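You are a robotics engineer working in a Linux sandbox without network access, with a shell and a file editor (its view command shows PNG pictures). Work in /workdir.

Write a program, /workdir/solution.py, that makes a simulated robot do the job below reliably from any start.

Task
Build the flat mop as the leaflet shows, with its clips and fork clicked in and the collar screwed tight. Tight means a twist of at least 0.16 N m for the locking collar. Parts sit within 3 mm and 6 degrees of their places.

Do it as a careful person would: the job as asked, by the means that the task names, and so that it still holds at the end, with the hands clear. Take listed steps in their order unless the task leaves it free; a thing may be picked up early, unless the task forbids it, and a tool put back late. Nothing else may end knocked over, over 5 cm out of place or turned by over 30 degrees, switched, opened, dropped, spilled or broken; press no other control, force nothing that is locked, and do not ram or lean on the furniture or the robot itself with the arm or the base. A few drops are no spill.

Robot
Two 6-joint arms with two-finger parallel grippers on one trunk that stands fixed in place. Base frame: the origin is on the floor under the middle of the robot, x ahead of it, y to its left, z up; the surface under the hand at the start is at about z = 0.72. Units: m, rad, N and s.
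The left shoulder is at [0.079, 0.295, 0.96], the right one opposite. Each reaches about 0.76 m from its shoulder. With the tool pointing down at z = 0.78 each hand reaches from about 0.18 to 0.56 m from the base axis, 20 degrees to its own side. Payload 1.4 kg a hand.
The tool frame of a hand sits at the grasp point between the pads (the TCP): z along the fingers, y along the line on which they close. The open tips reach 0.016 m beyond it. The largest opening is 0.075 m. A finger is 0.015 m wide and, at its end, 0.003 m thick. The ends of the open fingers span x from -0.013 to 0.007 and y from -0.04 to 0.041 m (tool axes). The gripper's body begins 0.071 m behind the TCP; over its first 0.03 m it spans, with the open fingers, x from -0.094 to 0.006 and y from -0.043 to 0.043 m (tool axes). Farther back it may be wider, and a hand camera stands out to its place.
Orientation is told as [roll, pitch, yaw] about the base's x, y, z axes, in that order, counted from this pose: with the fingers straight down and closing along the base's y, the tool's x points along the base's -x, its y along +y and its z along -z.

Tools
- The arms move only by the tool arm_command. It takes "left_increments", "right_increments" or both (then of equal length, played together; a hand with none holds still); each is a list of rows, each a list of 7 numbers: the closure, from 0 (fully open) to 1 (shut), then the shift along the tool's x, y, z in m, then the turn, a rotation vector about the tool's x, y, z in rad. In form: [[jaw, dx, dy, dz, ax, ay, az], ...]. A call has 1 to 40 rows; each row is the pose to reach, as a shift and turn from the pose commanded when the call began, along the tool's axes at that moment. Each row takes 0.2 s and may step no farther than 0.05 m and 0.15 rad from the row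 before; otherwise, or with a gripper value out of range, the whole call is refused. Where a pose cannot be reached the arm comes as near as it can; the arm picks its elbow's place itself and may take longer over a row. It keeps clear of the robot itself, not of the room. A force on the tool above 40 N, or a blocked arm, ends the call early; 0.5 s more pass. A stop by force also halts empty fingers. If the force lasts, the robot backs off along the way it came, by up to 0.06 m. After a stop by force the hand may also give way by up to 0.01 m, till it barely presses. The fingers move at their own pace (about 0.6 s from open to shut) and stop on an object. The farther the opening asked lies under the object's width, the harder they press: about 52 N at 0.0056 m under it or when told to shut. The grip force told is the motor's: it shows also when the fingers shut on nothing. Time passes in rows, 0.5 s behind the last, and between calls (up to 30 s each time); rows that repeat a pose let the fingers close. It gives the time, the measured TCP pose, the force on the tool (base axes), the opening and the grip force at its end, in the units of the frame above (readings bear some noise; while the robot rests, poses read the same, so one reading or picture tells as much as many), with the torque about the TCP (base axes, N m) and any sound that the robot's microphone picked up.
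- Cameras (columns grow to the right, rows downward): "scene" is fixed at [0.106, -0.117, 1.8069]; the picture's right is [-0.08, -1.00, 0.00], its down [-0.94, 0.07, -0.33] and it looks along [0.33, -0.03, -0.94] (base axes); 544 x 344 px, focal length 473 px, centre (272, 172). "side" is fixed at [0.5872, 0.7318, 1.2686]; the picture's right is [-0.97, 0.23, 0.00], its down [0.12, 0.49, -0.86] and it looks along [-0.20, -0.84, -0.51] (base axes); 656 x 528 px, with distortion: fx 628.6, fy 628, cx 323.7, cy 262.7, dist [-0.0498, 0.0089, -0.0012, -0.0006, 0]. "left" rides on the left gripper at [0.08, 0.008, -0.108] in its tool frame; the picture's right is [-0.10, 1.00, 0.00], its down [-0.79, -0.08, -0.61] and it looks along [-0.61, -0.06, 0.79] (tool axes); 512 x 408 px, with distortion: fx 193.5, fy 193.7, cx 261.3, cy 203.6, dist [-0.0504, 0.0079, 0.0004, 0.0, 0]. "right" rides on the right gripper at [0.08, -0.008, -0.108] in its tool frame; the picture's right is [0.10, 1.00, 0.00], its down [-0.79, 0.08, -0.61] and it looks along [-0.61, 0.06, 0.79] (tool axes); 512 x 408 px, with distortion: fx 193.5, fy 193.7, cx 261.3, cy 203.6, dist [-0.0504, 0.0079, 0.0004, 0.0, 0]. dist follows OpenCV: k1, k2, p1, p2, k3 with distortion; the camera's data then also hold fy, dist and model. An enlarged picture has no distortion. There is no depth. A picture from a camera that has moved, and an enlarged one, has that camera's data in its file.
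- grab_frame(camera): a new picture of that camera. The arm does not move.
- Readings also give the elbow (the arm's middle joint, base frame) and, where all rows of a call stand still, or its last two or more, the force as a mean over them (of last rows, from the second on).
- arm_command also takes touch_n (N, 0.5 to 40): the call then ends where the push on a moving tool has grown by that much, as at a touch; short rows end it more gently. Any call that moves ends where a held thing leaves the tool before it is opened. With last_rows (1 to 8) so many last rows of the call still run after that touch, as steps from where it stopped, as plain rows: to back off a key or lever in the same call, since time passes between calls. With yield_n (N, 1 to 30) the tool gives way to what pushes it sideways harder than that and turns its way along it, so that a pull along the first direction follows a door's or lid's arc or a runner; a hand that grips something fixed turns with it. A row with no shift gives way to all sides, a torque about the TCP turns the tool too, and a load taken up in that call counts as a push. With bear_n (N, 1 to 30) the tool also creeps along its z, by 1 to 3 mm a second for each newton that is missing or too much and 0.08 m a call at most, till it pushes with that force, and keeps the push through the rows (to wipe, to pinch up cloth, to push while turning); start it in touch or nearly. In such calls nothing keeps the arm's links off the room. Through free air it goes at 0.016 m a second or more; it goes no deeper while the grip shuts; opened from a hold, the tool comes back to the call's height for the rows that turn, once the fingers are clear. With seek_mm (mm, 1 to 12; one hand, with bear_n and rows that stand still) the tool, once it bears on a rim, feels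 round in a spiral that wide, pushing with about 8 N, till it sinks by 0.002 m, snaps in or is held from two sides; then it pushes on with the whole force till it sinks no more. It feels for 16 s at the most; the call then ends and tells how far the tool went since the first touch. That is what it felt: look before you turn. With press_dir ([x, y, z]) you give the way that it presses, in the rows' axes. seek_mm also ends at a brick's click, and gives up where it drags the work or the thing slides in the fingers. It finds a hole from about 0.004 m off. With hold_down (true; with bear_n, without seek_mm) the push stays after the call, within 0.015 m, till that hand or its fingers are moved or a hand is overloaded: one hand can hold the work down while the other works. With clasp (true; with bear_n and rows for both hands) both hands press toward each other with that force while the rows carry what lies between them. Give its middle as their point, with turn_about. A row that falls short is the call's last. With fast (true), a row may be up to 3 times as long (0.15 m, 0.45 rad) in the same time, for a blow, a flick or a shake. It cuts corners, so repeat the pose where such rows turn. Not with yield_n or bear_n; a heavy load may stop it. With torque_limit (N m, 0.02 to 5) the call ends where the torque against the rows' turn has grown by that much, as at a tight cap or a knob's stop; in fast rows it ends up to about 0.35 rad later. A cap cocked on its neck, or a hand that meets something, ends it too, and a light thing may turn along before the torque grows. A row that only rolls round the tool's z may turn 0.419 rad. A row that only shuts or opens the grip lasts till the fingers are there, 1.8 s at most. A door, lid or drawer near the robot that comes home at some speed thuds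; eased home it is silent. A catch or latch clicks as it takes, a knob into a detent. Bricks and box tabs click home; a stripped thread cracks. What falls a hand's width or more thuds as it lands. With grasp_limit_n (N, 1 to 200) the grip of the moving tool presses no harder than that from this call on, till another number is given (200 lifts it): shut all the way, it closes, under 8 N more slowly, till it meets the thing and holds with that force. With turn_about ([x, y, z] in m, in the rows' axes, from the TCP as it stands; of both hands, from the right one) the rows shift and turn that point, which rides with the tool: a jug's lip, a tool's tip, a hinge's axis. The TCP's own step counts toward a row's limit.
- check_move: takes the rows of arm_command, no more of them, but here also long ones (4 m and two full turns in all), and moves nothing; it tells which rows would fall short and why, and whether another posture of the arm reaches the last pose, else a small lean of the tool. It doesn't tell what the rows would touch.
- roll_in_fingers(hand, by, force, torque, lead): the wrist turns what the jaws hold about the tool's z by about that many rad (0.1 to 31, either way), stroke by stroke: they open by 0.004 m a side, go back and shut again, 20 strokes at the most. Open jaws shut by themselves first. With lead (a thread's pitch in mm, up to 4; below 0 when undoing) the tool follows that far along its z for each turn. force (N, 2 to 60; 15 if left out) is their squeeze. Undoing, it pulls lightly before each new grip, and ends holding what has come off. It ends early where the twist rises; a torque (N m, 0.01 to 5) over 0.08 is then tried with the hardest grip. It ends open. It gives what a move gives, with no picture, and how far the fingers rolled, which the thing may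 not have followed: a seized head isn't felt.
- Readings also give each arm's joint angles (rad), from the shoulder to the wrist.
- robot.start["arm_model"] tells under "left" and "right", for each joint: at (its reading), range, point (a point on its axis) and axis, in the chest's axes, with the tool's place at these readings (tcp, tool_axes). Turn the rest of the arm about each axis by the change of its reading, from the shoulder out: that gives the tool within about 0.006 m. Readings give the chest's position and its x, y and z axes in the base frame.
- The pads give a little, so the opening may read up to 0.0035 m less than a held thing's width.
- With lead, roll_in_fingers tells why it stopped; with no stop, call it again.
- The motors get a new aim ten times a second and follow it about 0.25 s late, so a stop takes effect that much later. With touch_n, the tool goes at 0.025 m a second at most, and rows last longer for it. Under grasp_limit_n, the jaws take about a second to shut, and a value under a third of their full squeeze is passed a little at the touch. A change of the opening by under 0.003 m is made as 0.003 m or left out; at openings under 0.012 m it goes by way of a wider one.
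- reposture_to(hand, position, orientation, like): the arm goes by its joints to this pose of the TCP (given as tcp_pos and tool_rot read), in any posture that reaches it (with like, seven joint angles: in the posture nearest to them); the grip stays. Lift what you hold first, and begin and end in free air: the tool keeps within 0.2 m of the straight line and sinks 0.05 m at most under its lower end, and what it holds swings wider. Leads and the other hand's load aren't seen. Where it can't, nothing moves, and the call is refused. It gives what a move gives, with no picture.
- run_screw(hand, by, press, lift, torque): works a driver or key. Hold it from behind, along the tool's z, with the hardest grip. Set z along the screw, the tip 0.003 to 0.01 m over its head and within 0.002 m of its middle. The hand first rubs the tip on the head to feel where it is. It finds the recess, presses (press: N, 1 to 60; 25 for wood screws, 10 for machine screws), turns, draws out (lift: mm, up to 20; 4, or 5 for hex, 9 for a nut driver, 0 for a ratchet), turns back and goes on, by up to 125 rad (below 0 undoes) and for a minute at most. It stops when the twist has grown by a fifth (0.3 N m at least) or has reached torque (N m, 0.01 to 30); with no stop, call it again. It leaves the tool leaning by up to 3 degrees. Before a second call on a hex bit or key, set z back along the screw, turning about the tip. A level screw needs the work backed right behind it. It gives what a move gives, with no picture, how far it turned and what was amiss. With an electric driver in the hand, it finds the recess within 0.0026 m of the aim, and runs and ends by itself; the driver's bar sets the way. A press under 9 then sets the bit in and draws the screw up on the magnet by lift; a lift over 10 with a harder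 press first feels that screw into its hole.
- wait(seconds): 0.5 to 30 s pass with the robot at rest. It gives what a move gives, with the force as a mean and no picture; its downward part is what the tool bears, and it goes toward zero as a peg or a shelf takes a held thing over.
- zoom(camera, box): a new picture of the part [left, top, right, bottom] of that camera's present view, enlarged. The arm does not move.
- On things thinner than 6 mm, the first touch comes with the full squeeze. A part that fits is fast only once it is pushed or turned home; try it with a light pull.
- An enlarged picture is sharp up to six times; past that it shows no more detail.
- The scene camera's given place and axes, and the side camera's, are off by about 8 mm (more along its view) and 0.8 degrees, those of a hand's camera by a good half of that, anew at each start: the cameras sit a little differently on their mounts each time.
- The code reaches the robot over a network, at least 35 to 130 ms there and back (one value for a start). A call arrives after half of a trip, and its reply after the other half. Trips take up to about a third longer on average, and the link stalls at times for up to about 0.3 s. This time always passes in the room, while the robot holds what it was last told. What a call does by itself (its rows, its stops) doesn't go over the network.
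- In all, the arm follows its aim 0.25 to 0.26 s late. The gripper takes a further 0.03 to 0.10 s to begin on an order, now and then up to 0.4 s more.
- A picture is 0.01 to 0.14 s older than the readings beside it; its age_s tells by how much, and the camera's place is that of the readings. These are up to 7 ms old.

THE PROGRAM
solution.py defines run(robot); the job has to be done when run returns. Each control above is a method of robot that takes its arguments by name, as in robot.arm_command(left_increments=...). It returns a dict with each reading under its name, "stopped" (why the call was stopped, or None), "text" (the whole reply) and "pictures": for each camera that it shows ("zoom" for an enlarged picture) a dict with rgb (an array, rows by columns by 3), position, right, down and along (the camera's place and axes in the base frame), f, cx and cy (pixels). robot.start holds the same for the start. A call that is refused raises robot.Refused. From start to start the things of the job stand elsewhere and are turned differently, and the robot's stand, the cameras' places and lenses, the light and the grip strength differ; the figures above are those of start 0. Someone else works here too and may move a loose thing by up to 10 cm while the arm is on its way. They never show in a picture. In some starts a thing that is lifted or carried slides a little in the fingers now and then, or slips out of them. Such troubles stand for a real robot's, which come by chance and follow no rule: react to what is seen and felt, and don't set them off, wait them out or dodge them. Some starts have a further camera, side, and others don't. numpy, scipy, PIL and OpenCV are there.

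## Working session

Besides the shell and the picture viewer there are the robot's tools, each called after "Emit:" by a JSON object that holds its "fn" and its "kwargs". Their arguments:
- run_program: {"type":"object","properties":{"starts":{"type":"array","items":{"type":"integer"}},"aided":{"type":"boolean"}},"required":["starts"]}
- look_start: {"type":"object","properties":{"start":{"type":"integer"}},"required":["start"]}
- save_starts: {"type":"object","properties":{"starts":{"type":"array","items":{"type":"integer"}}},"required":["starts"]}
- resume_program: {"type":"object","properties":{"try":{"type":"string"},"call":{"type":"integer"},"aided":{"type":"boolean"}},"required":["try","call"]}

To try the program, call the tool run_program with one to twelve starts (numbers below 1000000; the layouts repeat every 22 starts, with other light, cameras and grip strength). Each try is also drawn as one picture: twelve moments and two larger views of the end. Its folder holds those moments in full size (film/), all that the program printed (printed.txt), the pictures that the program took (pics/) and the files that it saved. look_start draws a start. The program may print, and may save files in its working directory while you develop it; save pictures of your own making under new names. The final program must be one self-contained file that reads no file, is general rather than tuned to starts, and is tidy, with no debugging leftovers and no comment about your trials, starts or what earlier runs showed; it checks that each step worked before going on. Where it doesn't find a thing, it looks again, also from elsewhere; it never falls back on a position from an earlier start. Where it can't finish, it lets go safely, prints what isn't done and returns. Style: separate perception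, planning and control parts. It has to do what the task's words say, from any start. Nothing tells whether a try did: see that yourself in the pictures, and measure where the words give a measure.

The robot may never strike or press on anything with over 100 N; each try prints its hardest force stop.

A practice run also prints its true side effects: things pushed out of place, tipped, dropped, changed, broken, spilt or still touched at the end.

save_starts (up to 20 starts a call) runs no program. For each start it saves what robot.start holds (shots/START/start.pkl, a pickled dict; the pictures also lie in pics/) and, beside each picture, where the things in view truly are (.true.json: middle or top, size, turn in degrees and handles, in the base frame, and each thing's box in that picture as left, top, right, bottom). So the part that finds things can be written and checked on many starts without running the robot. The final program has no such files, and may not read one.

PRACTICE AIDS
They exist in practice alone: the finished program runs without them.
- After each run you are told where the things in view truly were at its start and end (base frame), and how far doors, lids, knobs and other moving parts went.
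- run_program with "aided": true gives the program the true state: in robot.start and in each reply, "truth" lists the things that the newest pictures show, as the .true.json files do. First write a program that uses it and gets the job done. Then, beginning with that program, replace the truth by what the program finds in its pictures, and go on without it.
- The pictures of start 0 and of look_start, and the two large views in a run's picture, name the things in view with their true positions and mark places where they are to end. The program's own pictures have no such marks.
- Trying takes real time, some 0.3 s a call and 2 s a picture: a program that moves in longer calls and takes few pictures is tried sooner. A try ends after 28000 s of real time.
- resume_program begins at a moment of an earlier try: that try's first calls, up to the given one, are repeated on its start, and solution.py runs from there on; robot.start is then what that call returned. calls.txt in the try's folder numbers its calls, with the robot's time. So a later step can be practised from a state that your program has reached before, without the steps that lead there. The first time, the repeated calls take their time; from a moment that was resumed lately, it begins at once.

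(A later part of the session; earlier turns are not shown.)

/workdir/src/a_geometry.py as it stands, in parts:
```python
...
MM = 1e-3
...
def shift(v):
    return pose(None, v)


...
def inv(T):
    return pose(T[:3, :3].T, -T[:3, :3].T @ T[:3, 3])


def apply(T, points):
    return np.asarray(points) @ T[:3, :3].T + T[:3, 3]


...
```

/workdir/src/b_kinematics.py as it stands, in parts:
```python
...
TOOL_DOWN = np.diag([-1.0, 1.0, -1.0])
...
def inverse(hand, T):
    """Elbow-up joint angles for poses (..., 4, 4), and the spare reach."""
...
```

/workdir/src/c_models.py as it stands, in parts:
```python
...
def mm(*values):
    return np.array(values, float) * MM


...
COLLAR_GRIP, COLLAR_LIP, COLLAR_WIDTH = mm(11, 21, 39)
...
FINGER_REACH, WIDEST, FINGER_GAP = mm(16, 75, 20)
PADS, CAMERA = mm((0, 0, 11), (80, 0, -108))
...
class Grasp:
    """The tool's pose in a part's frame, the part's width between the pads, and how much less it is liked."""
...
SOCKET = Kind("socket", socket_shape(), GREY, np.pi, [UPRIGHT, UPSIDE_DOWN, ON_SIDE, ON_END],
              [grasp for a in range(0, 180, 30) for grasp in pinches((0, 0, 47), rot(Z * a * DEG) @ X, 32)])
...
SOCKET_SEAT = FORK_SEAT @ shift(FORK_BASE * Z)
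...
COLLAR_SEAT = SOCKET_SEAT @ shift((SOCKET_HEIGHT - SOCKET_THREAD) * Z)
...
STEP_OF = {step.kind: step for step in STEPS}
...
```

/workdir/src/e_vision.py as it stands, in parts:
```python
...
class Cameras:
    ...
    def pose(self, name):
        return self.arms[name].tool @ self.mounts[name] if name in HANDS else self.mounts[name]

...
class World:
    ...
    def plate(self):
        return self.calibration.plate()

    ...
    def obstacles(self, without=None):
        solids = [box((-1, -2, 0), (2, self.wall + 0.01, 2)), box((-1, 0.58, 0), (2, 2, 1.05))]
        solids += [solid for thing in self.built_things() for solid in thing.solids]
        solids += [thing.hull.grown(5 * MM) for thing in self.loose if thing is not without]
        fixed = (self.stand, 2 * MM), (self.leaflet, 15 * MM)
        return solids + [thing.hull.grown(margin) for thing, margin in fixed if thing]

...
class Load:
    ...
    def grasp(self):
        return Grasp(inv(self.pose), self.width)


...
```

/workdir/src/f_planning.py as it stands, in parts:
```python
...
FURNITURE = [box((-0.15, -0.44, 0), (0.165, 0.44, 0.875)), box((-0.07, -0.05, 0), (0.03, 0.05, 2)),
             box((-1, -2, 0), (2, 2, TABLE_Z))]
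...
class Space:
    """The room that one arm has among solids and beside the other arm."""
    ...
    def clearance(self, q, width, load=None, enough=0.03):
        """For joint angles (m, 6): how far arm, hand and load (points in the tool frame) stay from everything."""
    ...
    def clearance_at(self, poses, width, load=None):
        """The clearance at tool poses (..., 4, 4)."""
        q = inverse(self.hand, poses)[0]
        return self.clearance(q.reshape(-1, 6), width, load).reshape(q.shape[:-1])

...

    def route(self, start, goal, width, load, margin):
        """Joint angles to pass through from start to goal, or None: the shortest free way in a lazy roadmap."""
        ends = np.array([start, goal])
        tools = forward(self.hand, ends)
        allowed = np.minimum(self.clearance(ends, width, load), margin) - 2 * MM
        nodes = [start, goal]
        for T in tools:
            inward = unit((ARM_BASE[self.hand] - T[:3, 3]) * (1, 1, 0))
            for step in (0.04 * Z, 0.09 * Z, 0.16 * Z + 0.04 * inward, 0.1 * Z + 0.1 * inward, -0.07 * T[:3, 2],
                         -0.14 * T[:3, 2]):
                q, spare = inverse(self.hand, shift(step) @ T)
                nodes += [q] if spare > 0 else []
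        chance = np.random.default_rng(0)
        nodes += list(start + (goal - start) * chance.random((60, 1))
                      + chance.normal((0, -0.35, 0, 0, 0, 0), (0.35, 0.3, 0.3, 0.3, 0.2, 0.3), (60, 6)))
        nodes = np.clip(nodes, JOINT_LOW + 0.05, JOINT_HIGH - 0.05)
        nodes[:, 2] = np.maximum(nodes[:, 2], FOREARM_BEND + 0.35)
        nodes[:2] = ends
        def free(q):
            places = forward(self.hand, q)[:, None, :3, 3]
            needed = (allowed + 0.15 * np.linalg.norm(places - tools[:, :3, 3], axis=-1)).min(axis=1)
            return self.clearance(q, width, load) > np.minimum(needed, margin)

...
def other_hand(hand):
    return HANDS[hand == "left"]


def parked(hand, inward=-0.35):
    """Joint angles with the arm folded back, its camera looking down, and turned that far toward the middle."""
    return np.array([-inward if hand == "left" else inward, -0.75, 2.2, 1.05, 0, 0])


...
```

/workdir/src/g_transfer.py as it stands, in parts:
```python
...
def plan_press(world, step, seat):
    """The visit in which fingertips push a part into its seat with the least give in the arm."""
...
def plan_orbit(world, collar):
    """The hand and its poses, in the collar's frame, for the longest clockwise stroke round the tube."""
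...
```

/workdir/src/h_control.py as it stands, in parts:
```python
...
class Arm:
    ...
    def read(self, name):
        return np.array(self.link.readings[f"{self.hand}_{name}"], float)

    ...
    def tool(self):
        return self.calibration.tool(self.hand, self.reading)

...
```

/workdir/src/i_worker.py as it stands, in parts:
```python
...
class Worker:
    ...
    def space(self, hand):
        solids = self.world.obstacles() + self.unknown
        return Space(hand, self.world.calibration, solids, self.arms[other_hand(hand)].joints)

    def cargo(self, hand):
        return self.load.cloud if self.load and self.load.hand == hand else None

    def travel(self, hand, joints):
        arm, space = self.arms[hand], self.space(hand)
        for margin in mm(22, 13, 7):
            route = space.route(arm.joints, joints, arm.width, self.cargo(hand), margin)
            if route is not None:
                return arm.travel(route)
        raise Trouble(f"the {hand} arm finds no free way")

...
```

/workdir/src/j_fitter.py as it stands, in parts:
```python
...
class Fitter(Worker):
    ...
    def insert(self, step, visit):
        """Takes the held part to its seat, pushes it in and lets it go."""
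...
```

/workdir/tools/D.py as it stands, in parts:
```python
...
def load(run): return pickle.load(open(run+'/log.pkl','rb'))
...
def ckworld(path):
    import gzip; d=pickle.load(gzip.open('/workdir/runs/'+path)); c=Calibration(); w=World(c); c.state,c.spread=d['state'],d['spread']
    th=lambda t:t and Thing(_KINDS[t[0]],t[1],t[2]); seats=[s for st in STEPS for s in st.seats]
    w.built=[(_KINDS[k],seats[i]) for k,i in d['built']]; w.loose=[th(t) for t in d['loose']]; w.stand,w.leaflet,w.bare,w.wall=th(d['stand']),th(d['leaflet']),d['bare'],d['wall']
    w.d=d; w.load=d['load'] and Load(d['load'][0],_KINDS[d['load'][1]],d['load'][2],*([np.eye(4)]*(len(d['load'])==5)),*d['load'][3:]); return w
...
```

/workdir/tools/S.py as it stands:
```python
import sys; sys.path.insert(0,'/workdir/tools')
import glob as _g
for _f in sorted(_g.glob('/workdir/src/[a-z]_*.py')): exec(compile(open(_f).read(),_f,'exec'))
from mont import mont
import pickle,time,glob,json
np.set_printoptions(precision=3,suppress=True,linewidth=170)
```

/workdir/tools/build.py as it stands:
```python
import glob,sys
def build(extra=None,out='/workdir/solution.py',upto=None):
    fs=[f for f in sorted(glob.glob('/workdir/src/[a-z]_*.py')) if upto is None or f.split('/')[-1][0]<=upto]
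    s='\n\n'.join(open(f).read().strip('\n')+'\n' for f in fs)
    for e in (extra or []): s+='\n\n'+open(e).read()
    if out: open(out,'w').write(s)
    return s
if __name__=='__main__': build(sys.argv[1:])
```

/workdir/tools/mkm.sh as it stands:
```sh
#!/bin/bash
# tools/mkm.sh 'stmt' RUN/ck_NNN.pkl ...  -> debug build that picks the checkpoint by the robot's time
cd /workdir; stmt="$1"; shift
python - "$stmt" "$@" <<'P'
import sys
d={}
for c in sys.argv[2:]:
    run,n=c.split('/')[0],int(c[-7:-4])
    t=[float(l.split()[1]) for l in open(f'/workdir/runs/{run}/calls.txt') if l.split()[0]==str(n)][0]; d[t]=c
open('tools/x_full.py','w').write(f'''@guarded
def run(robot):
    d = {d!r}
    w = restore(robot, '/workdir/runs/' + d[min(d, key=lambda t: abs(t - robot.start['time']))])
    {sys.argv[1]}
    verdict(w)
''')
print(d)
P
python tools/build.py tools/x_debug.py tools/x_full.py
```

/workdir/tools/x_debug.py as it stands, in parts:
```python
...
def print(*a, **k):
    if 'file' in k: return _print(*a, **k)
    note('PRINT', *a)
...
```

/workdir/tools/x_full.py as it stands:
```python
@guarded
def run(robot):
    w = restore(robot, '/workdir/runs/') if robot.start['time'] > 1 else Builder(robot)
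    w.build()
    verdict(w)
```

```bash
cd /workdir && ls runs/077_start106/*.pkl; sed -n 985,1015p runs/077_start106/log.txt | cut -c1-220; cat > /tmp/a.py <<'E'
from D import *
d=pickle.load(open('/workdir/runs/076_start106/end.pkl','rb'))
ck=sorted(glob.glob('/workdir/runs/077_start106/ck_*.pkl'))[-1]
w=ckworld(ck[len('/workdir/runs/'):]); c=w.calibration
R=pose(Rotation.from_euler('xyz',d['right_tool_rot']).as_matrix()@TOOL_DOWN,d['right_tcp_pos'])
T=c.tool('right',R)
q=inverse('right',T)[0]; print(q)
g=apply(w.plate@COLLAR_SEAT,(COLLAR_GRIP+0.005)*Z)
print('pads',apply(T,PADS),'collar grip',g, 'in tool',apply(inv(T),g)-PADS)
for back in (-0.02,-0.01,0,0.01,0.02,0.03,0.05):
    U=T@shift(-back*Z); q=inverse('right',U)[0]
    out=[]
    for s in FURNITURE+w.obstacles():
        sp=Space('right',c,[],parked('left')); sp.solids=[s]
        out.append(sp.clearance(q,0.052)[0]*1000)
    sp=Space('right',c,w.obstacles(),parked('left'))
    print(back,np.round(out),[sp.route(q,parked('right'),0.052,None,m) is not None for m in mm(22,13,7,3)])
h,orbit=plan_orbit(w,w.plate@COLLAR_SEAT@shift(5*MM*Z)); print(h,len(orbit))
for U in w.plate@COLLAR_SEAT@shift(5*MM*Z)@orbit: print(inverse(h,U)[0],Space(h,c,[],parked('left')).clearance_at(np.array([U,U@shift(-0.04*Z)]),0.059)*1000)
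E
tools/py /tmp/a.py
```

```text
runs/077_start106/ck_062.pkl
runs/077_start106/ck_074.pkl
runs/077_start106/ck_106.pkl
runs/077_start106/ck_119.pkl
runs/077_start106/ck_136.pkl
runs/077_start106/ck_190.pkl
runs/077_start106/ck_212.pkl
runs/077_start106/ck_249.pkl
runs/077_start106/ck_268.pkl
runs/077_start106/ck_301.pkl
runs/077_start106/ck_323.pkl
runs/077_start106/ck_339.pkl
runs/077_start106/ck_363.pkl
runs/077_start106/ck_375.pkl
runs/077_start106/ck_427.pkl
runs/077_start106/ck_439.pkl
runs/077_start106/ck_465.pkl
runs/077_start106/ck_521.pkl
runs/077_start106/ck_564.pkl
runs/077_start106/ck_907.pkl
[878 80s]   t 8.0 0.079 tw -0.026 F [ 2.3 -3.9 -8.2] off [-0.12  0.   -1.85] co -48.0 so -83.0 fo 99.0 pl -82.0 0.817
[879 80s]   t 9.0 0.108 tw -0.000 F [ 1.4 -2.4 -6.7] off [ 0.07 -0.05 -2.07] co -54.0 so -83.0 fo 99.0 pl -82.0 0.817
[880 80s]   t 10.0 0.094 tw -0.013 F [ 0.5 -1.2 -5.6] off [ 0.07  0.95 -2.17] co -60.0 so -83.0 fo 99.0 pl -82.0 0.817
[881 80s]   t 11.0 0.117 tw 0.011 F [ 1.6 -0.6 -5. ] off [-0.08  0.56 -2.15] co -66.0 so -83.0 fo 99.0 pl -82.0 0.817
[882 80s]   t 12.0 0.085 tw -0.019 F [ 2.2 -0.7 -5.1] off [ 0.08  0.66 -2.04] co -73.0 so -84.0 fo 99.0 pl -82.0 0.817
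[883 80s]   t 13.0 0.099 tw -0.001 F [ 2.5 -1.4 -6.9] off [-0.72  0.81 -2.08] co -78.0 so -84.0 fo 99.0 pl -82.0 0.817
[884 80s]   t 14.0 0.118 tw 0.023 F [ 0.6 -0.6 -5.2] off [-0.21  0.16 -1.89] co -84.0 so -85.0 fo 99.0 pl -82.0 0.817
[885 80s]   t 15.0 0.198 tw 0.105 F [ 2.1 -1.9 -4.6] off [-0.12  0.51 -1.82] co -90.0 so -85.0 fo 99.0 pl -82.0 0.817
[887 80s]   cmd left 1 {} F [0.9 0.6 0.9] T [ 0.    0.07 -0.03] w 59.7 | 
[889 80s]   plate 0.83 0.78 n163 err [-5.3 -2.5  0.3] true [0.387, -0.104, 0.729] yaw -82.0 tilt 0 yaw -82.9
[889 80s]    fused [-0.08 -0.01 -0.01] [0.03 0.13 0.08] of [-0.12  0.04 -0.25]
[890 80s]    settle [-0.28 -0.34  0.14]
[890 80s]    lead [  4.04 -15.29   3.44  -4.65   2.8    5.66] run [-1.  1. -1.  1. -1. -1.] q [-1.05  0.7   2.08 -0.73 -0.59 -0.29] [ 2.64 -0.1   7.07]
[891 80s]   cmd left 1 {} F [ 0.6 -1.1  0.4] T [ 0.02 -0.06 -0.02] w 37.6 | 
[893 80s]   t 0.3 0.110 tw 0.037 F [ 0.2  0.9 -4.5] off [-0.09  1.06 -1.38] co -89.0 so -84.0 fo 99.0 pl -82.0 0.817
[894 80s]   t 0.7 0.187 tw 0.114 F [ 1.7 -0.3 -5.5] off [-0.14  1.3  -1.61] co -90.0 so -85.0 fo 99.0 pl -82.0 0.817
[895 80s]   t 1.0 0.250 tw 0.176 F [ 0.9  0.5 -3.9] off [-0.21  1.52 -1.65] co -93.0 so -85.0 fo 99.0 pl -82.0 0.817
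[896 80s]   t 1.3 0.268 tw 0.191 F [ 1.4 -0.2 -4.4] off [-0.16  1.81 -1.85] co -94.0 so -85.0 fo 99.0 pl -82.0 0.817
[897 80s]   t 1.7 0.312 tw 0.233 F [ 1.5  0.1 -4.3] off [-0.05  1.98 -1.81] co -97.0 so -85.0 fo 99.0 pl -82.0 0.817
[898 80s]   t 2.0 0.316 tw 0.235 F [ 1.7  1.4 -4.2] off [-0.14  2.13 -1.8 ] co -98.0 so -85.0 fo 99.0 pl -82.0 0.817
[899 80s]   t 2.3 0.315 tw 0.232 F [ 0.7 -0.1 -3.7] off [-0.12  1.9  -1.95] co -100.0 so -85.0 fo 99.0 pl -82.0 0.817
[901 80s]   cmd left 1 {} F [-0.6  0.4  0.3] T [-0.03 -0.01  0.05] w 58.5 | 
[902 80s] PRINT The collar has taken a twist of 0.23 N m.
[906 81s]   plate 0.88 0.83 n180 err [-4.3 -0.1  1.1] true [0.387, -0.104, 0.729] yaw -82.0 tilt 0 yaw -82.8
[906 81s]    fused [ 0.03  0.   -0.09] [-0.05  0.17 -0.04] of [-0.01 -0.16 -0.68]
[907 81s] SEATED collar [ 0.13 -0.6  -0.23 -0.17 -0.22 -0.43] 0.830 err [-4.8 -0.4  0.9] true [0.387, -0.104, 0.817] yaw -99.0 tilt 0
[907 81s] CHECKPOINT review
[909 81s]   plate 0.90 0.93 n187 err [-3.7 -1.8  0.4] true [0.387, -0.104, 0.729] yaw -82.0 tilt 0 yaw -82.9
[909 81s]    fused [ 0.07  0.03 -0.11] [ 0.04 -0.07  0.02] of [ 0.    0.13 -0.33]
[910 82s] SEATED pin [-0.78 -0.3  -0.54  7.61 -2.18  0.12] 0.853 err [-2.9 -2.4  0. ] true [0.385, -0.093, 0.762] yaw 98.0 tilt 8
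[911 82s]   cmd right 1 {} F [3.4 2.4 1.9] T [-0.02  0.01 -0.06] w 0.0 | 
[ 0.905  0.447  2.35  -0.143  1.006  1.012]
pads [ 0.376 -0.107  0.8  ] collar grip [ 0.382 -0.104  0.82 ] in tool [-0.02   0.005 -0.006]
-0.02 [30. 30. 30. 30. 30. 30. 30. 30. 30. 30. 30. 30. 30. 30. 30. 30. 20. 30. 13. 30. 12.  5.  7. 15. 22. -7. 30.  1.  3. 30. 30.] [False, False, False, False]
-0.01 [30. 30. 30. 30. 30. 30. 30. 30. 30. 30. 30. 30. 30. 30. 30. 30. 19. 30. 16. 30. 11.  5.  7. 18. 25.  0. 30.  1.  3. 30. 30.] [False, False, False, False]
0 [30. 30. 30. 30. 30. 30. 30. 30. 30. 30. 30. 30. 30. 30. 30. 30. 20. 30. 24. 30. 15.  5.  7. 23. 29.  8. 30.  2.  4. 30. 30.] [False, False, False, True]
0.01 [28. 30. 30. 30. 30. 30. 30. 30. 30. 30. 30. 30. 30. 30. 30. 30. 24. 30. 30. 30. 20.  6.  8. 27. 30. 11. 30.  2.  7. 30. 30.] [False, False, True, True]
0.02 [20. 30. 30. 30. 30. 30. 30. 30. 30. 30. 30. 30. 30. 30. 30. 30. 30. 30. 30. 30. 25. 10. 12. 30. 30. 15. 30.  6. 11. 30. 30.] [False, True, True, True]
0.03 [12. 30. 30. 30. 30. 30. 30. 30. 30. 30. 30. 30. 30. 30. 30. 30. 30. 30. 30. 30. 30. 16. 18. 30. 30. 21. 30. 12. 14. 30. 30.] [False, True, True, True]
0.05 [-4. 30. 30. 30. 30. 30. 30. 30. 30. 30. 30. 30. 30. 30. 30. 30. 30. 30. 30. 30. 30. 30. 30. 30. 30. 30. 30. 27. 29. 30. 30.] [True, True, True, True]
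left 16
[-1.07   0.646  2.07  -0.608 -0.599 -0.324] [30.   10.58]
[-1.039  0.63   2.118 -0.681 -0.481 -0.246] [30.    18.045]
[-1.004  0.619  2.155 -0.735 -0.358 -0.175] [30.   27.66]
[-0.967  0.611  2.181 -0.772 -0.231 -0.11 ] [30. 30.]
[-0.928  0.606  2.195 -0.792 -0.101 -0.047] [30. 30.]
[-0.889  0.605  2.198 -0.796  0.03   0.014] [30. 30.]
[-0.85   0.608  2.19  -0.785  0.16   0.075] [30. 30.]
[-0.811  0.614  2.171 -0.757  0.289  0.139] [30. 30.]
[-0.776  0.624  2.14  -0.713  0.414  0.207] [30. 30.]
[-0.743  0.637  2.098 -0.65   0.535  0.28 ] [30. 30.]
[-0.713  0.654  2.044 -0.567  0.651  0.363] [30. 30.]
[-0.688  0.676  1.977 -0.461  0.759  0.458] [30. 30.]
[-0.666  0.704  1.895 -0.325  0.858  0.57 ] [30. 30.]
[-0.649  0.739  1.794 -0.154  0.947  0.705] [30. 30.]
[-0.636  0.787  1.669  0.061  1.023  0.87 ] [30. 30.]
[-0.627  0.854  1.51   0.325  1.081  1.067] [30. 30.]
```

```bash
cd /workdir && sed -n '/    def bear/,/    def withdraw/p' src/j_fitter.py | head -150; grep -n "presses\|Press\|^STEPS\|Step(" src/c_models.py; sed -n 905,976p runs/075_start106/calls.txt | tr '\n' ';'
```

```text
    def bear(self, arm, point, forces):
        """Presses down harder and harder till there is a click."""
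        for force in forces:
            if self.link.latched or not arm.exert(-force * Z, apply(arm.tool, point)):
                break
            note("PRESS", force, apply(arm.tool, point) * 1000, arm.push, self.link.latched)
        arm.relax()

    def press(self, step, seat, short=0.0):
        """Pushes on a part that lies that far short of its seat, with the fingertips or by a pinch; gives the hand."""
        visit = plan_press(self.world, step, seat)
        arm, on_plate = self.arms[visit.hand], inv(self.world.plate) @ visit.tool
        way = visit.pose[:3, :3] @ step.way
        self.park(other_hand(arm.hand))
        arm.open_to(visit.grasp.width)
        self.go(arm.hand, shift(0.025 * Z - (short + 0.015) * way) @ visit.tool)
        approach = Approach(arm, visit.tool, way)
        approach.settle(shift(0.012 * Z - (short + 0.013) * way) @ visit.tool)
        plate = sight_plate(self.cameras, self.world, arm.hand, 0.01)
        approach.settle(shift(-(short + 0.012) * way) @ plate @ on_plate, 1 * MM)
        with arm.way_back(visit.grasp.width):
            if step is LEVELLING:
                arm.slide(shift(2 * MM * way) @ plate @ on_plate, 0.002)
                arm.exert(2 * way, apply(arm.tool, FINGER_REACH * Z))
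                arm.relax()
            elif step.kind is PIN:
                self.feed(arm, plate, shift(2 * MM * way @ plate[:3, :3]) @ on_plate, way @ plate[:3, :3])
                arm.relax()
            else:
                arm.slide(shift(4 * MM * way) @ plate @ on_plate, 0.003)
                arm.open_to(0 if step.kind is SOCKET else visit.grasp.width)
                self.bear(arm, FINGER_REACH * Z, (8, 16, 22, 28, 34))
                arm.open_to(visit.grasp.width)
        arm.slide(shift(-0.025 * way) @ arm.tool, 0.008)
        return arm.hand

    def push_in(self, step, seat):
        """Takes the held part from the opening to the end of its way."""
        arm, way = self.arms[self.load.hand], seat[:3, :3] @ step.way
        if step.kind is SOCKET:
            return self.lower_socket(step, seat)
        if step.kind is not PIN and self.lacking(step, seat) > 2 * MM:
            self.advance(step, seat, *((step.depth - 0.02, 0.005) if step.kind is COLLAR else (step.depth + 2 * MM,)))
        note("LACK", self.lacking(step, seat) * 1000, arm.push)
        if step.kind in SNAPPING:
            return self.bear(arm, PADS, (9, 14, 18, 22))
        arm.exert((2 if step.kind is PIN else 5) * way, apply(arm.tool, PADS))
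        note("LACK", self.lacking(step, seat) * 1000, arm.push, self.link.latched)
        arm.relax()

    def insert(self, step, visit):
        """Takes the held part to its seat, pushes it in and lets it go."""
        arm = self.arms[visit.hand]
        if step.kind in SNAPPING:
            self.link.latched = False
        seat = self.enter(step, visit)
        try:
            self.push_in(step, seat)
        except Trouble as trouble:
            print(f"While the {step.kind.name} went in, {trouble}.")
            arm.relax()
        self.world.built.append((step.kind, visit.station.seat))
        self.last = Fitting(step, visit.station.seat)
        self.let_go()

    def inspect(self, step, seat, hand=None, looks=3):
        """A fitted part's pose in its seat's frame, as a hand sees it from where it is or from elsewhere; or None."""
        world = self.world
        middle = apply(world.plate @ seat, step.kind.middle)
        across = (world.plate @ seat)[:3, :3] @ step.way * (step.kind is PIN)
        for left in reversed(range(looks)):
            if not hand or abs(unit(middle - self.cameras.pose(hand)[:3, 3]) @ across) > ACROSS:
                hand = self.look_at(middle, (0.16, 0.2, 0.25, 0.3, 0.36, 0.45), across=across)
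            world.calibration.loosen_plate(3 * MM)
            try:
                plate = sight_plate(self.cameras, world, hand, 0.02)
            except Trouble:
                if not left:
                    raise
                hand = None
                continue
            view = self.cameras.look(hand, around(apply(plate @ seat, step.kind.hull.corners), 0.012))
            others = [Thing(kind, plate @ at) for kind, at in [(PLATE, np.eye(4))] + world.built if at is not seat]
            blockers = [solid for thing in others + world.loose + [world.stand] for solid in thing.solids]
            fit = sight_seated(view, step, plate @ seat, blockers)
            _seated(view, step, plate @ seat, fit, blockers)
            if fit.score > 0.35:
                return inv(plate @ seat) @ fit.pose
            hand = None
        return None

    def secure(self, hand=None):
        """Sees to it that the part fitted last is home. One that can't be got there counts as loose again."""
        fitting = self.last
        step, seat = fitting.step, fitting.seat
        for attempt in range(4):
            clicked = step.kind in SNAPPING and self.link.latched
            off = self.inspect(step, seat, hand, 1 if clicked else 3)
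            short = np.inf if off is None else -off[:3, 3] @ step.way
            needs_push = 1.8 * MM < short < 12 * MM if step.kind is PIN else step.kind in SNAPPING and not clicked
            if off is None or attempt == 3 or not needs_push:
                break
            hand = self.press(step, seat, max(short, 0))
        no_socket = step.kind is PIN and self.inspect(STEP_OF[SOCKET], SOCKET_SEAT, hand) is None
        fitting.secured = not no_socket and (clicked or short < step.slack)
        if fitting.secured:
            print(f"The {step.kind.name} has clicked in." if clicked else f"The {step.kind.name} is on.")
            return self.refasten() if step.kind in (SOCKET, PIN, TUBE) else None
        self.unfit(step, off)
        if step.kind is PIN and off is not None:
            self.draw_pin(fitting)
        if no_socket:
            self.unfit(STEP_OF[SOCKET], None)
            raise Trouble("the socket has fallen out of the fork")
        if off is None or step.kind is PIN:
            raise Trouble(f"the {step.kind.name} is not in its seat")

    def draw_pin(self, fitting):
        """Grips a pin that has not gone home, levels it and draws it out. If that fails, it counts as fitted again."""
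        world, step, seat, pin = self.world, fitting.step, fitting.seat, self.world.loose[-1]
        try:
            if not any(self.grip(plan_pick(world, step, pin), pin) for _ in range(2)):
                raise Trouble("the pin does not stay where it is")
            arm = self.arms[self.load.hand]
            plate = sight_plate(self.cameras, world, arm.hand, 0.012, [self.check_load()], self.load)
            off = inv(plate @ seat) @ arm.tool @ self.load.pose
            level = turn(X * rotvec(off[:3, :3])) @ inv(self.load.pose)
            arm.slide(plate @ seat @ shift(X * off[:3, 3]) @ level, 0.002)
            outside = seat @ shift(-(step.depth + 0.01) * X) @ level
            _, left = self.feed(arm, plate, outside, -seat[:3, 0], PIN_WEIGHT)
            arm.relax()
            if left > 7 * MM:
                raise Trouble("the pin sticks in the fork")
        except Trouble:
            world.built.append((PIN, seat))
            self.last = fitting
            if self.load:
                self.let_go()
            raise

    def dress_pin(self):
        """Pushes the pin home if it has crept out, and presses on its head till that turns no further."""
        step, hand, before = STEP_OF[PIN], None, np.inf
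        seat = next(at for kind, at in self.world.built if kind is PIN)
        for attempt in range(8):
            off = self.inspect(step, seat, hand)
            if off is None:
                raise Trouble("the pin is not in its seat")
            short, roll = -off[0, 3], wrap(rotvec(off[:3, :3])[0], np.pi / 2)
            if short > 1.3 * MM:
298:    presses: list = ()
308:STEPS = [*[Step(CLIP, CLIP_SEATS, -Z, CLIP_STEM, 2 * MM, thumbs((0, 0, 19), -Z, [0]))] * 4,
309:         Step(FORK, [FORK_SEAT], -Z, RECESS_DEPTH, 1.5 * MM, thumbs((0, 0, 43.8), -Z, [90], 31)),
310:         Step(SOCKET, [SOCKET_SEAT], -Z, FORK_HEIGHT - FORK_BASE, 3.3 * MM,
312:         Step(PIN, PIN_SEATS, X, PIN_LENGTH, 2.8 * MM, thumbs((-23.8, 0, -3), X, range(0, 360, 15))),
313:         Step(TUBE, [TUBE_SEAT], -Z, SOCKET_BORE, 8 * MM),
314:         Step(COLLAR, [COLLAR_SEAT], -Z, TUBE_SEAT[2, 3] + TUBE_LENGTH - COLLAR_SEAT[2, 3], 25 * MM)]
316:LEVELLING = Step(PIN, PIN_SEATS, -Z, 0, 0, thumbs((-17, 0, 7.9), -Z, np.r_[45:136:9, 225:316:9], 0, X))
905 1497.8 s arm_command;906 1499.1 s arm_command;907 1500.5 s arm_command;908 1501.8 s arm_command;909 1503.2 s arm_command;910 1504.5 s arm_command;911 1505.9 s arm_command;912 1507.2 s arm_command;913 1508.5 s arm_command;914 1509.9 s arm_command;915 1511.2 s arm_command;916 1512.6 s arm_command;917 1514.0 s arm_command;918 1515.3 s arm_command;919 1516.7 s arm_command;920 1518.0 s arm_command;921 1519.4 s arm_command;922 1520.9 s arm_command;923 1521.9 s arm_command;924 1527.0 s arm_command;925 1527.1 s zoom;926 1529.4 s arm_command;927 1531.5 s arm_command;928 1533.0 s arm_command;929 1535.0 s arm_command;930 1536.3 s arm_command;931 1537.7 s arm_command;932 1539.0 s arm_command;933 1540.4 s arm_command;934 1541.7 s arm_command;935 1543.5 s arm_command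;936 1546.0 s arm_command;937 1548.9 s arm_command;938 1550.2 s arm_command;939 1551.6 s arm_command;940 1552.5 s arm_command;941 1554.3 s arm_command;942 1556.8 s arm_command;943 1561.6 s arm_command;944 1566.3 s arm_command;945 1566.3 s zoom;946 1566.7 s zoom;947 1568.7 s arm_command;948 1585.3 s arm_command;949 1585.4 s zoom;950 1585.4 s zoom;951 1588.2 s arm_command;952 1588.3 s zoom;953 1591.0 s arm_command;954 1591.0 s zoom;955 1591.1 s zoom;956 1591.1 s zoom;957 1591.2 s zoom;958 1591.3 s zoom;959 1591.3 s zoom;960 1591.4 s zoom;961 1595.3 s arm_command;962 1595.3 s zoom;963 1595.6 s zoom;964 1597.0 s arm_command;965 1604.6 s arm_command;966 1606.7 s arm_command;967 1606.8 s zoom;968 1609.2 s arm_command;969 1611.3 s arm_command;970 1612.8 s arm_command;971 1615.0 s arm_command;972 1617.1 s arm_command;973 1619.0 s arm_command;974 1622.0 s arm_command;975 1623.0 s arm_command;976 1624.7 s arm_command;
```

```bash
cd /workdir && sed -n 283,318p src/c_models.py; grep -l "CHECKPOINT review" runs/06[1-9]*/log.txt runs/07*/log.txt | wc -l; cat > /tmp/b.py <<'E'
from D import *
import re
from multiprocessing import Pool
cks={}
for f in sorted(glob.glob('/workdir/runs/0[5-7]*/log.txt')):
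    m=re.findall(r'\[(\d+) \d+s\] CHECKPOINT review',open(f).read())
    if m: cks[int(f.split('start')[1].split('/')[0])%22]=f.split('/')[-2]+'/ck_%03d.pkl'%int(m[-1])
def tiers(sp,a,b,width):
    for k,t in enumerate(TIERS):
        if sp.route(a,b,width,None,*t) is not None: return k
    return 'X'
def job(k):
    w=ckworld(cks[k]); rng=np.random.default_rng(k)
    try: v=plan_press(w,STEP_OF[SOCKET],SOCKET_SEAT)
    except Trouble as t: return k,str(t)
    sp=Space(v.hand,w.calibration,w.obstacles(),parked(other_hand(v.hand)))
    out=[tiers(sp,parked(v.hand),inverse(v.hand,shift(0.04*Z)@v.tool)[0],v.grasp.width)]
    for i in range(5):
        T=shift(0.021*Z+rng.normal(0,0.002,3))@v.tool
        out.append(tiers(sp,inverse(v.hand,T)[0],parked(v.hand),v.grasp.width))
    return k,v.hand,round(np.degrees(np.arccos(-v.tool[2,2]))),out
TIERS=eval(sys.argv[1])
with Pool(4) as p:
    for r in p.map(job,sorted(cks)): print(r)
E
nproc; time tools/py /tmp/b.py '[(0.022,),(0.013,),(0.007,)]'
```

```text
    return [Grasp(T, width * MM) for T in transforms(R, places)]


@dataclass
class Step:
    """A step of the leaflet: the part's seats in the plate's frame, the way in (in its own axes) and how deep.

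    The part counts as in if it is seen no more than the slack short of its seat. One that may need a last push
    also has the ways to give it one.
    """
    kind: Kind
    seats: list
    way: np.ndarray
    depth: float
    slack: float
    presses: list = ()


FORK_SEAT = shift(-RECESS_DEPTH * Z)
SOCKET_SEAT = FORK_SEAT @ shift(FORK_BASE * Z)
TUBE_SEAT = SOCKET_SEAT @ shift((SOCKET_HEIGHT - SOCKET_BORE) * Z)
COLLAR_SEAT = SOCKET_SEAT @ shift((SOCKET_HEIGHT - SOCKET_THREAD) * Z)
DROOP = shift(-1.2 * MM * Z) @ turn(-11 * DEG * Y)
PIN_SEATS = [turn(Z * a) @ FORK_SEAT @ shift((-FORK_HALF, 0, HINGE_HEIGHT)) for a in (0, np.pi)]
CLIP_SEATS = [shift(hole - CLIP_STEM * Z) for hole in CLIP_HOLES]
STEPS = [*[Step(CLIP, CLIP_SEATS, -Z, CLIP_STEM, 2 * MM, thumbs((0, 0, 19), -Z, [0]))] * 4,
         Step(FORK, [FORK_SEAT], -Z, RECESS_DEPTH, 1.5 * MM, thumbs((0, 0, 43.8), -Z, [90], 31)),
         Step(SOCKET, [SOCKET_SEAT], -Z, FORK_HEIGHT - FORK_BASE, 3.3 * MM,
              [Grasp(grasp.tool, grasp.width + FINGER_GAP) for grasp in SOCKET.grasps]),
         Step(PIN, PIN_SEATS, X, PIN_LENGTH, 2.8 * MM, thumbs((-23.8, 0, -3), X, range(0, 360, 15))),
         Step(TUBE, [TUBE_SEAT], -Z, SOCKET_BORE, 8 * MM),
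         Step(COLLAR, [COLLAR_SEAT], -Z, TUBE_SEAT[2, 3] + TUBE_LENGTH - COLLAR_SEAT[2, 3], 25 * MM)]
STEP_OF = {step.kind: step for step in STEPS}
LEVELLING = Step(PIN, PIN_SEATS, -Z, 0, 0, thumbs((-17, 0, 7.9), -Z, np.r_[45:136:9, 225:316:9], 0, X))
44
2
(0, 'right', 64, [0, 'X', 0, 'X', 0, 0])
(1, 'right', 64, [0, 'X', 0, 0, 'X', 0])
(2, 'left', 71, [0, 0, 0, 0, 0, 'X'])
(3, 'left', 64, [0, 0, 0, 0, 0, 0])
(4, 'left', 64, [0, 0, 0, 0, 'X', 'X'])
(5, 'right', 64, [2, 2, 'X', 2, 'X', 'X'])
(6, 'left', 71, [1, 2, 2, 2, 'X', 'X'])
(7, 'right', 64, [0, 'X', 0, 0, 0, 'X'])
(8, 'right', 64, [0, 0, 0, 0, 'X', 'X'])
(9, 'right', 49, [0, 0, 'X', 'X', 0, 0])
(10, 'left', 64, [0, 0, 'X', 0, 0, 'X'])
(11, 'right', 64, [0, 'X', 0, 'X', 0, 'X'])
(12, 'right', 64, [0, 0, 'X', 0, 'X', 0])
(13, 'left', 64, [2, 'X', 2, 'X', 'X', 'X'])
(14, 'left', 64, [0, 0, 0, 0, 0, 0])
(15, 'left', 64, [0, 0, 0, 0, 0, 'X'])
(16, 'right', 64, [0, 'X', 'X', 0, 0, 'X'])
(17, 'left', 64, [0, 0, 0, 0, 0, 0])
(18, 'right', 64, ['X', 'X', 'X', 'X', 'X', 'X'])
(19, 'left', 64, ['X', 'X', 'X', 'X', 'X', 'X'])
(21, 'left', 64, ['X', 'X', 'X', 'X', 'X', 'X'])
real	3m6.557s
user	5m26.068s
sys	0m3.068s
```

```bash
cd /workdir && cat tools/ed.py | head -30; python - <<'E'
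import sys; sys.path.insert(0,'tools')
def sub(f,a,b):
    s=open('src/'+f).read(); assert s.count(a)==1,(f,a,s.count(a)); open('src/'+f,'w').write(s.replace(a,b))
sub('c_models.py','[Grasp(grasp.tool, grasp.width + FINGER_GAP) for grasp in SOCKET.grasps]','[Grasp(grasp.tool, COLLAR_WIDTH + FINGER_GAP + 5 * MM) for grasp in SOCKET.grasps]')
sub('f_planning.py','''    def route(self, start, goal, width, load, margin):
        """Joint angles to pass through from start to goal, or None: the shortest free way in a lazy roadmap."""
''','''    def route(self, start, goal, width, load, margin, narrows):
        """Joint angles to pass through from start to goal, or None: the shortest free way in a lazy roadmap.

        From an end with less room than the margin, the room has to grow, at the latest after the narrows' length.
        """
''')
sub('f_planning.py','''                         -0.14 * T[:3, 2]):''','''                         -0.14 * T[:3, 2], -0.03 * T[:3, 2]):''')
sub('f_planning.py','''            needed = (allowed + 0.15 * np.linalg.norm(places - tools[:, :3, 3], axis=-1)).min(axis=1)
''','''            beyond = np.maximum(np.linalg.norm(places - tools[:, :3, 3], axis=-1) - narrows, 0)
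            needed = (allowed + 0.15 * beyond).min(axis=1)
''')
sub('i_worker.py','''        for margin in mm(22, 13, 7):
            route = space.route(arm.joints, joints, arm.width, self.cargo(hand), margin)
''','''        for margin, narrows in mm((22, 0), (13, 0), (7, 0), (13, 30), (7, 50)):
            route = space.route(arm.joints, joints, arm.width, self.cargo(hand), margin, narrows)
''')
E
grep -n "\.route(" src/*.py; time tools/py /tmp/b.py 'mm((22, 0), (13, 0), (7, 0), (13, 30), (7, 50))'
```

```text
import re
def sub(f, old, new, n=1):
    p='/workdir/src/'+f+'.py' if '/' not in f else '/workdir/'+f; s=open(p).read()
    assert s.count(old)>=1, ('missing', f, old[:70])
    assert n!=1 or s.count(old)==1, ('ambiguous', f, old[:70])
    open(p,'w').write(s.replace(old,new))
def define(f, name, new, indent=0):
    """replace a def/class (with its body) by new text"""
    p='/workdir/src/'+f+'.py' if '/' not in f else '/workdir/'+f; L=open(p).read().split('\n'); pre=' '*indent
    idx=[i for i,l in enumerate(L) if re.match(pre+r'(def|class) '+name+r'\b',l)]
    assert len(idx)==1,(f,name,idx)
    i=idx[0]; j=i+1
    while j<len(L) and (not L[j].strip() or L[j].startswith(pre+' ')): j+=1
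    while not L[j-1].strip(): j-=1
    if not new.strip():
        while j<len(L) and not L[j].strip(): j+=1
        L[i:j]=[]
    else:
        new=new.strip('\n')
        if indent and not new.startswith(' '): new='\n'.join(pre+l if l else l for l in new.split('\n'))
        L[i:j]=new.split('\n')
    open(p,'w').write('\n'.join(L))
src/i_worker.py:26:            route = space.route(arm.joints, joints, arm.width, self.cargo(hand), margin, narrows)
(0, 'right', 64, [0, 0, 0, 0, 0, 0])
(1, 'right', 64, [0, 0, 0, 0, 0, 0])
(2, 'left', 71, [0, 0, 0, 0, 0, 0])
(3, 'left', 64, [0, 0, 0, 0, 0, 0])
(4, 'left', 64, [0, 0, 0, 0, 0, 0])
(5, 'right', 64, [0, 0, 0, 0, 0, 0])
(6, 'left', 71, [1, 2, 2, 1, 2, 2])
(7, 'right', 64, [0, 0, 0, 0, 0, 0])
(8, 'right', 64, [0, 0, 0, 0, 0, 0])
(9, 'right', 49, [0, 0, 0, 0, 0, 0])
(10, 'left', 64, [0, 0, 0, 0, 0, 0])
(11, 'right', 64, [0, 0, 0, 0, 0, 0])
(12, 'right', 64, [0, 0, 0, 0, 0, 0])
(13, 'left', 64, [1, 0, 0, 0, 0, 0])
(14, 'left', 64, [0, 0, 0, 0, 0, 0])
(15, 'left', 64, [0, 0, 0, 0, 0, 0])
(16, 'right', 64, [0, 0, 0, 0, 0, 0])
(17, 'left', 64, [0, 0, 0, 0, 0, 0])
(18, 'right', 64, [1, 1, 1, 1, 1, 1])
(19, 'left', 64, [2, 2, 2, 1, 2, 2])
(21, 'left', 64, [3, 2, 3, 2, 2, 2])
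real	1m55.208s
user	3m22.005s
sys	0m1.826s
```

```bash
cd /workdir; grep -c "no free way" runs/0[4-7]*/log.txt | grep -v ":0" | head -20; for k in 19 21 6; do for f in $(grep -l "CHECKPOINT review" runs/0[6-7]*/log.txt); do s=${f#*start}; s=${s%/*}; if [ $((s%22)) = $k ]; then echo $k $f $(grep "CHECKPOINT review" $f | tail -1); fi; done; done
```

```text
19 runs/061_start63/log.txt [925 97s] CHECKPOINT review
19 runs/063_start85/log.txt [867 106s] CHECKPOINT review
21 runs/069_start21/log.txt [843 76s] CHECKPOINT review
21 runs/069_start65/log.txt [975 98s] CHECKPOINT review
6 runs/060_start50/log.txt [872 74s] CHECKPOINT review
6 runs/062_start72/log.txt [846 72s] CHECKPOINT review
6 runs/069_start72/log.txt [842 65s] CHECKPOINT review
```

```bash
cd /workdir && tools/mkm.sh 'w.tight = True; w.press(STEP_OF[SOCKET], SOCKET_SEAT); w.link.latched = False; w.press(STEP_OF[SOCKET], SOCKET_SEAT); w.link.latched = True; w.build()' 077_start106/ck_907.pkl 069_start21/ck_843.pkl 061_start63/ck_925.pkl
```

```text
{1466.6: '077_start106/ck_907.pkl', 1369.2: '069_start21/ck_843.pkl', 1516.9: '061_start63/ck_925.pkl'}
```

Emit:
{"fn": "resume_program", "kwargs": {"try": "077_start106", "call": 907, "aided": true}}

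```text
start 106: the program ran to its end; ended at 1590 s after 63 calls; force stops 0; side effects: none; picture: runs/078_start106/film.png
truly, at the start (base frame, m): mop plate middle [0.385, -0.1, 0.729], turned -82.0 degrees; handle socket middle [0.444, 0.133, 0.759], turned 97.0 degrees; pivot pin middle [0.337, 0.261, 0.728], turned -135.0 degrees; handle tube middle [0.523, -0.194, 0.834], turned -111.0 degrees; cloth clip middle [0.641, 0.208, 0.73], turned 152.0 degrees; cloth clip middle [0.56, 0.081, 0.73], turned -29.0 degrees; cloth clip middle [0.536, 0.243, 0.73], turned -160.0 degrees; cloth clip middle [0.37, 0.42, 0.73], turned -66.0 degrees; swivel fork middle [0.341, 0.116, 0.736], turned 115.0 degrees; locking collar middle [0.626, -0.009, 0.733], turned 86.0 degrees; handle stand middle [0.523, -0.194, 0.745], turned -111.0 degrees; brown card box lid flap middle [0.533, 0.475, 0.721], turned to 0.0 degrees (shut 90.0, open 0.0)
truly, at the end (base frame, m): mop plate middle [0.387, -0.104, 0.729], turned -82.0 degrees; handle socket middle [0.387, -0.104, 0.783], turned -81.0 degrees; pivot pin middle [0.385, -0.093, 0.762], turned 99.0 degrees; handle tube middle [0.387, -0.104, 0.888], turned -85.0 degrees; cloth clip middle [0.377, -0.202, 0.739], turned -27.0 degrees; cloth clip middle [0.397, -0.007, 0.739], turned -34.0 degrees; cloth clip middle [0.351, -0.013, 0.739], turned 109.0 degrees; cloth clip middle [0.422, -0.195, 0.739], turned 115.0 degrees; swivel fork middle [0.387, -0.104, 0.751], turned 99.0 degrees; locking collar middle [0.387, -0.104, 0.817], turned -96.0 degrees; brown card box right lid wing middle [0.432, 0.571, 0.721], turned to 0.0 degrees (shut 90.0, open 0.0); handle stand middle [0.524, -0.194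, 0.745], turned -111.0 degrees; brown card box lid flap middle [0.533, 0.475, 0.721], turned to 0.0 degrees (shut 90.0, open 0.0)
truly, parts that move: brown card box lid flap turns from 90 (shut) to 0 (open) degrees: 0 at the start, 0 to 0 on the way, 0 at the end; brown card box right lid wing turns from 90 (shut) to 0 (open) degrees: 0 at the start, 0 to 0 on the way, 0 at the end; brown card box lid turns from 90 (shut) to 0 (open) degrees: 0 at the start, 0 to 0 on the way, 0 at the end; brown card box left lid wing turns from 90 (shut) to 0 (open) degrees: 0 at the start, 0 to 0 on the way, 0 at the end; brown card box back wall turns from 90 (shut) to 0 (open) degrees: -0 at the start, -0 to -0 on the way, -0 at the end; brown card box right back ear turns from 90 (shut) to 0 (open) degrees: 0 at the start, 0 to 0 on the way, 0 at the end
```

Emit:
{"fn": "resume_program", "kwargs": {"try": "069_start21", "call": 843, "aided": true}}

```text
start 21: the program ran to its end; ended at 1482 s after 46 calls; force stops 0; side effects: none; picture: runs/079_start21/film.png
truly, at the start (base frame, m): mop plate middle [0.355, -0.146, 0.729], turned -2.0 degrees; handle socket middle [0.501, -0.444, 0.759], turned 24.0 degrees; pivot pin middle [0.614, -0.129, 0.728], turned -179.0 degrees; handle tube middle [0.467, -0.291, 0.834], turned -107.0 degrees; cloth clip middle [0.472, -0.015, 0.73], turned -23.0 degrees; cloth clip middle [0.544, 0.009, 0.73], turned -151.0 degrees; cloth clip middle [0.506, 0.063, 0.73], turned -21.0 degrees; cloth clip middle [0.591, -0.182, 0.73], turned -13.0 degrees; swivel fork middle [0.459, 0.188, 0.736], turned 116.0 degrees; locking collar middle [0.48, -0.378, 0.733], turned 41.0 degrees; handle stand middle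 [0.467, -0.291, 0.745], turned -107.0 degrees; brown card box lid flap middle [0.533, 0.275, 0.721], turned to 0.0 degrees (shut 90.0, open 0.0); brown card box right lid wing middle [0.432, 0.371, 0.721], turned to 0.0 degrees (shut 90.0, open 0.0); brown card box lid middle [0.533, 0.374, 0.721], turned to 0.0 degrees (shut 90.0, open 0.0); brown card box right back ear middle [0.422, 0.478, 0.721], turned to 0.0 degrees (shut 90.0, open 0.0); brown card box left lid wing middle [0.634, 0.371, 0.721], turned to 0.0 degrees (shut 90.0, open 0.0)
truly, at the end (base frame, m): mop plate middle [0.351, -0.145, 0.729], turned -3.0 degrees; handle socket middle [0.352, -0.146, 0.783], turned -3.0 degrees; pivot pin middle [0.363, -0.146, 0.762], turned -3.0 degrees; handle tube middle [0.352, -0.146, 0.888], turned -96.0 degrees; cloth clip middle [0.445, -0.172, 0.739], turned -141.0 degrees; cloth clip middle [0.447, -0.126, 0.739], turned -170.0 degrees; cloth clip middle [0.257, -0.118, 0.739], turned 165.0 degrees; cloth clip middle [0.255, -0.164, 0.739], turned -129.0 degrees; swivel fork middle [0.351, -0.145, 0.751], turned 177.0 degrees; locking collar middle [0.352, -0.146, 0.817], turned 2.0 degrees; brown card box right lid wing middle [0.432, 0.371, 0.721], turned to 0.0 degrees (shut 90.0, open 0.0); handle stand middle [0.466, -0.292, 0.745], turned -107.0 degrees; brown card box right back ear middle [0.422, 0.478, 0.721], turned to 0.0 degrees (shut 90.0, open 0.0); brown card box right side middle [0.422, 0.587, 0.721], turned to 0.0 degrees (shut 90.0, open 0.0); brown card box lid middle [0.533, 0.374, 0.721], turned to 0.0 degrees (shut 90.0, open 0.0); brown card box lid flap middle [0.533, 0.275, 0.721], turned to 0.0 degrees (shut 90.0, open 0.0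)
truly, parts that move: brown card box lid flap turns from 90 (shut) to 0 (open) degrees: 0 at the start, 0 to 0 on the way, 0 at the end; brown card box right lid wing turns from 90 (shut) to 0 (open) degrees: 0 at the start, 0 to 0 on the way, 0 at the end; brown card box lid turns from 90 (shut) to 0 (open) degrees: 0 at the start, 0 to 0 on the way, 0 at the end; brown card box right back ear turns from 90 (shut) to 0 (open) degrees: 0 at the start, 0 to 0 on the way, 0 at the end; brown card box left lid wing turns from 90 (shut) to 0 (open) degrees: 0 at the start, 0 to 0 on the way, 0 at the end; brown card box right side turns from 90 (shut) to 0 (open) degrees: 0 at the start, 0 to 0 on the way, 0 at the end; brown card box back wall turns from 90 (shut) to 0 (open) degrees: -0 at the start, -0 to -0 on the way, -0 at the end
```

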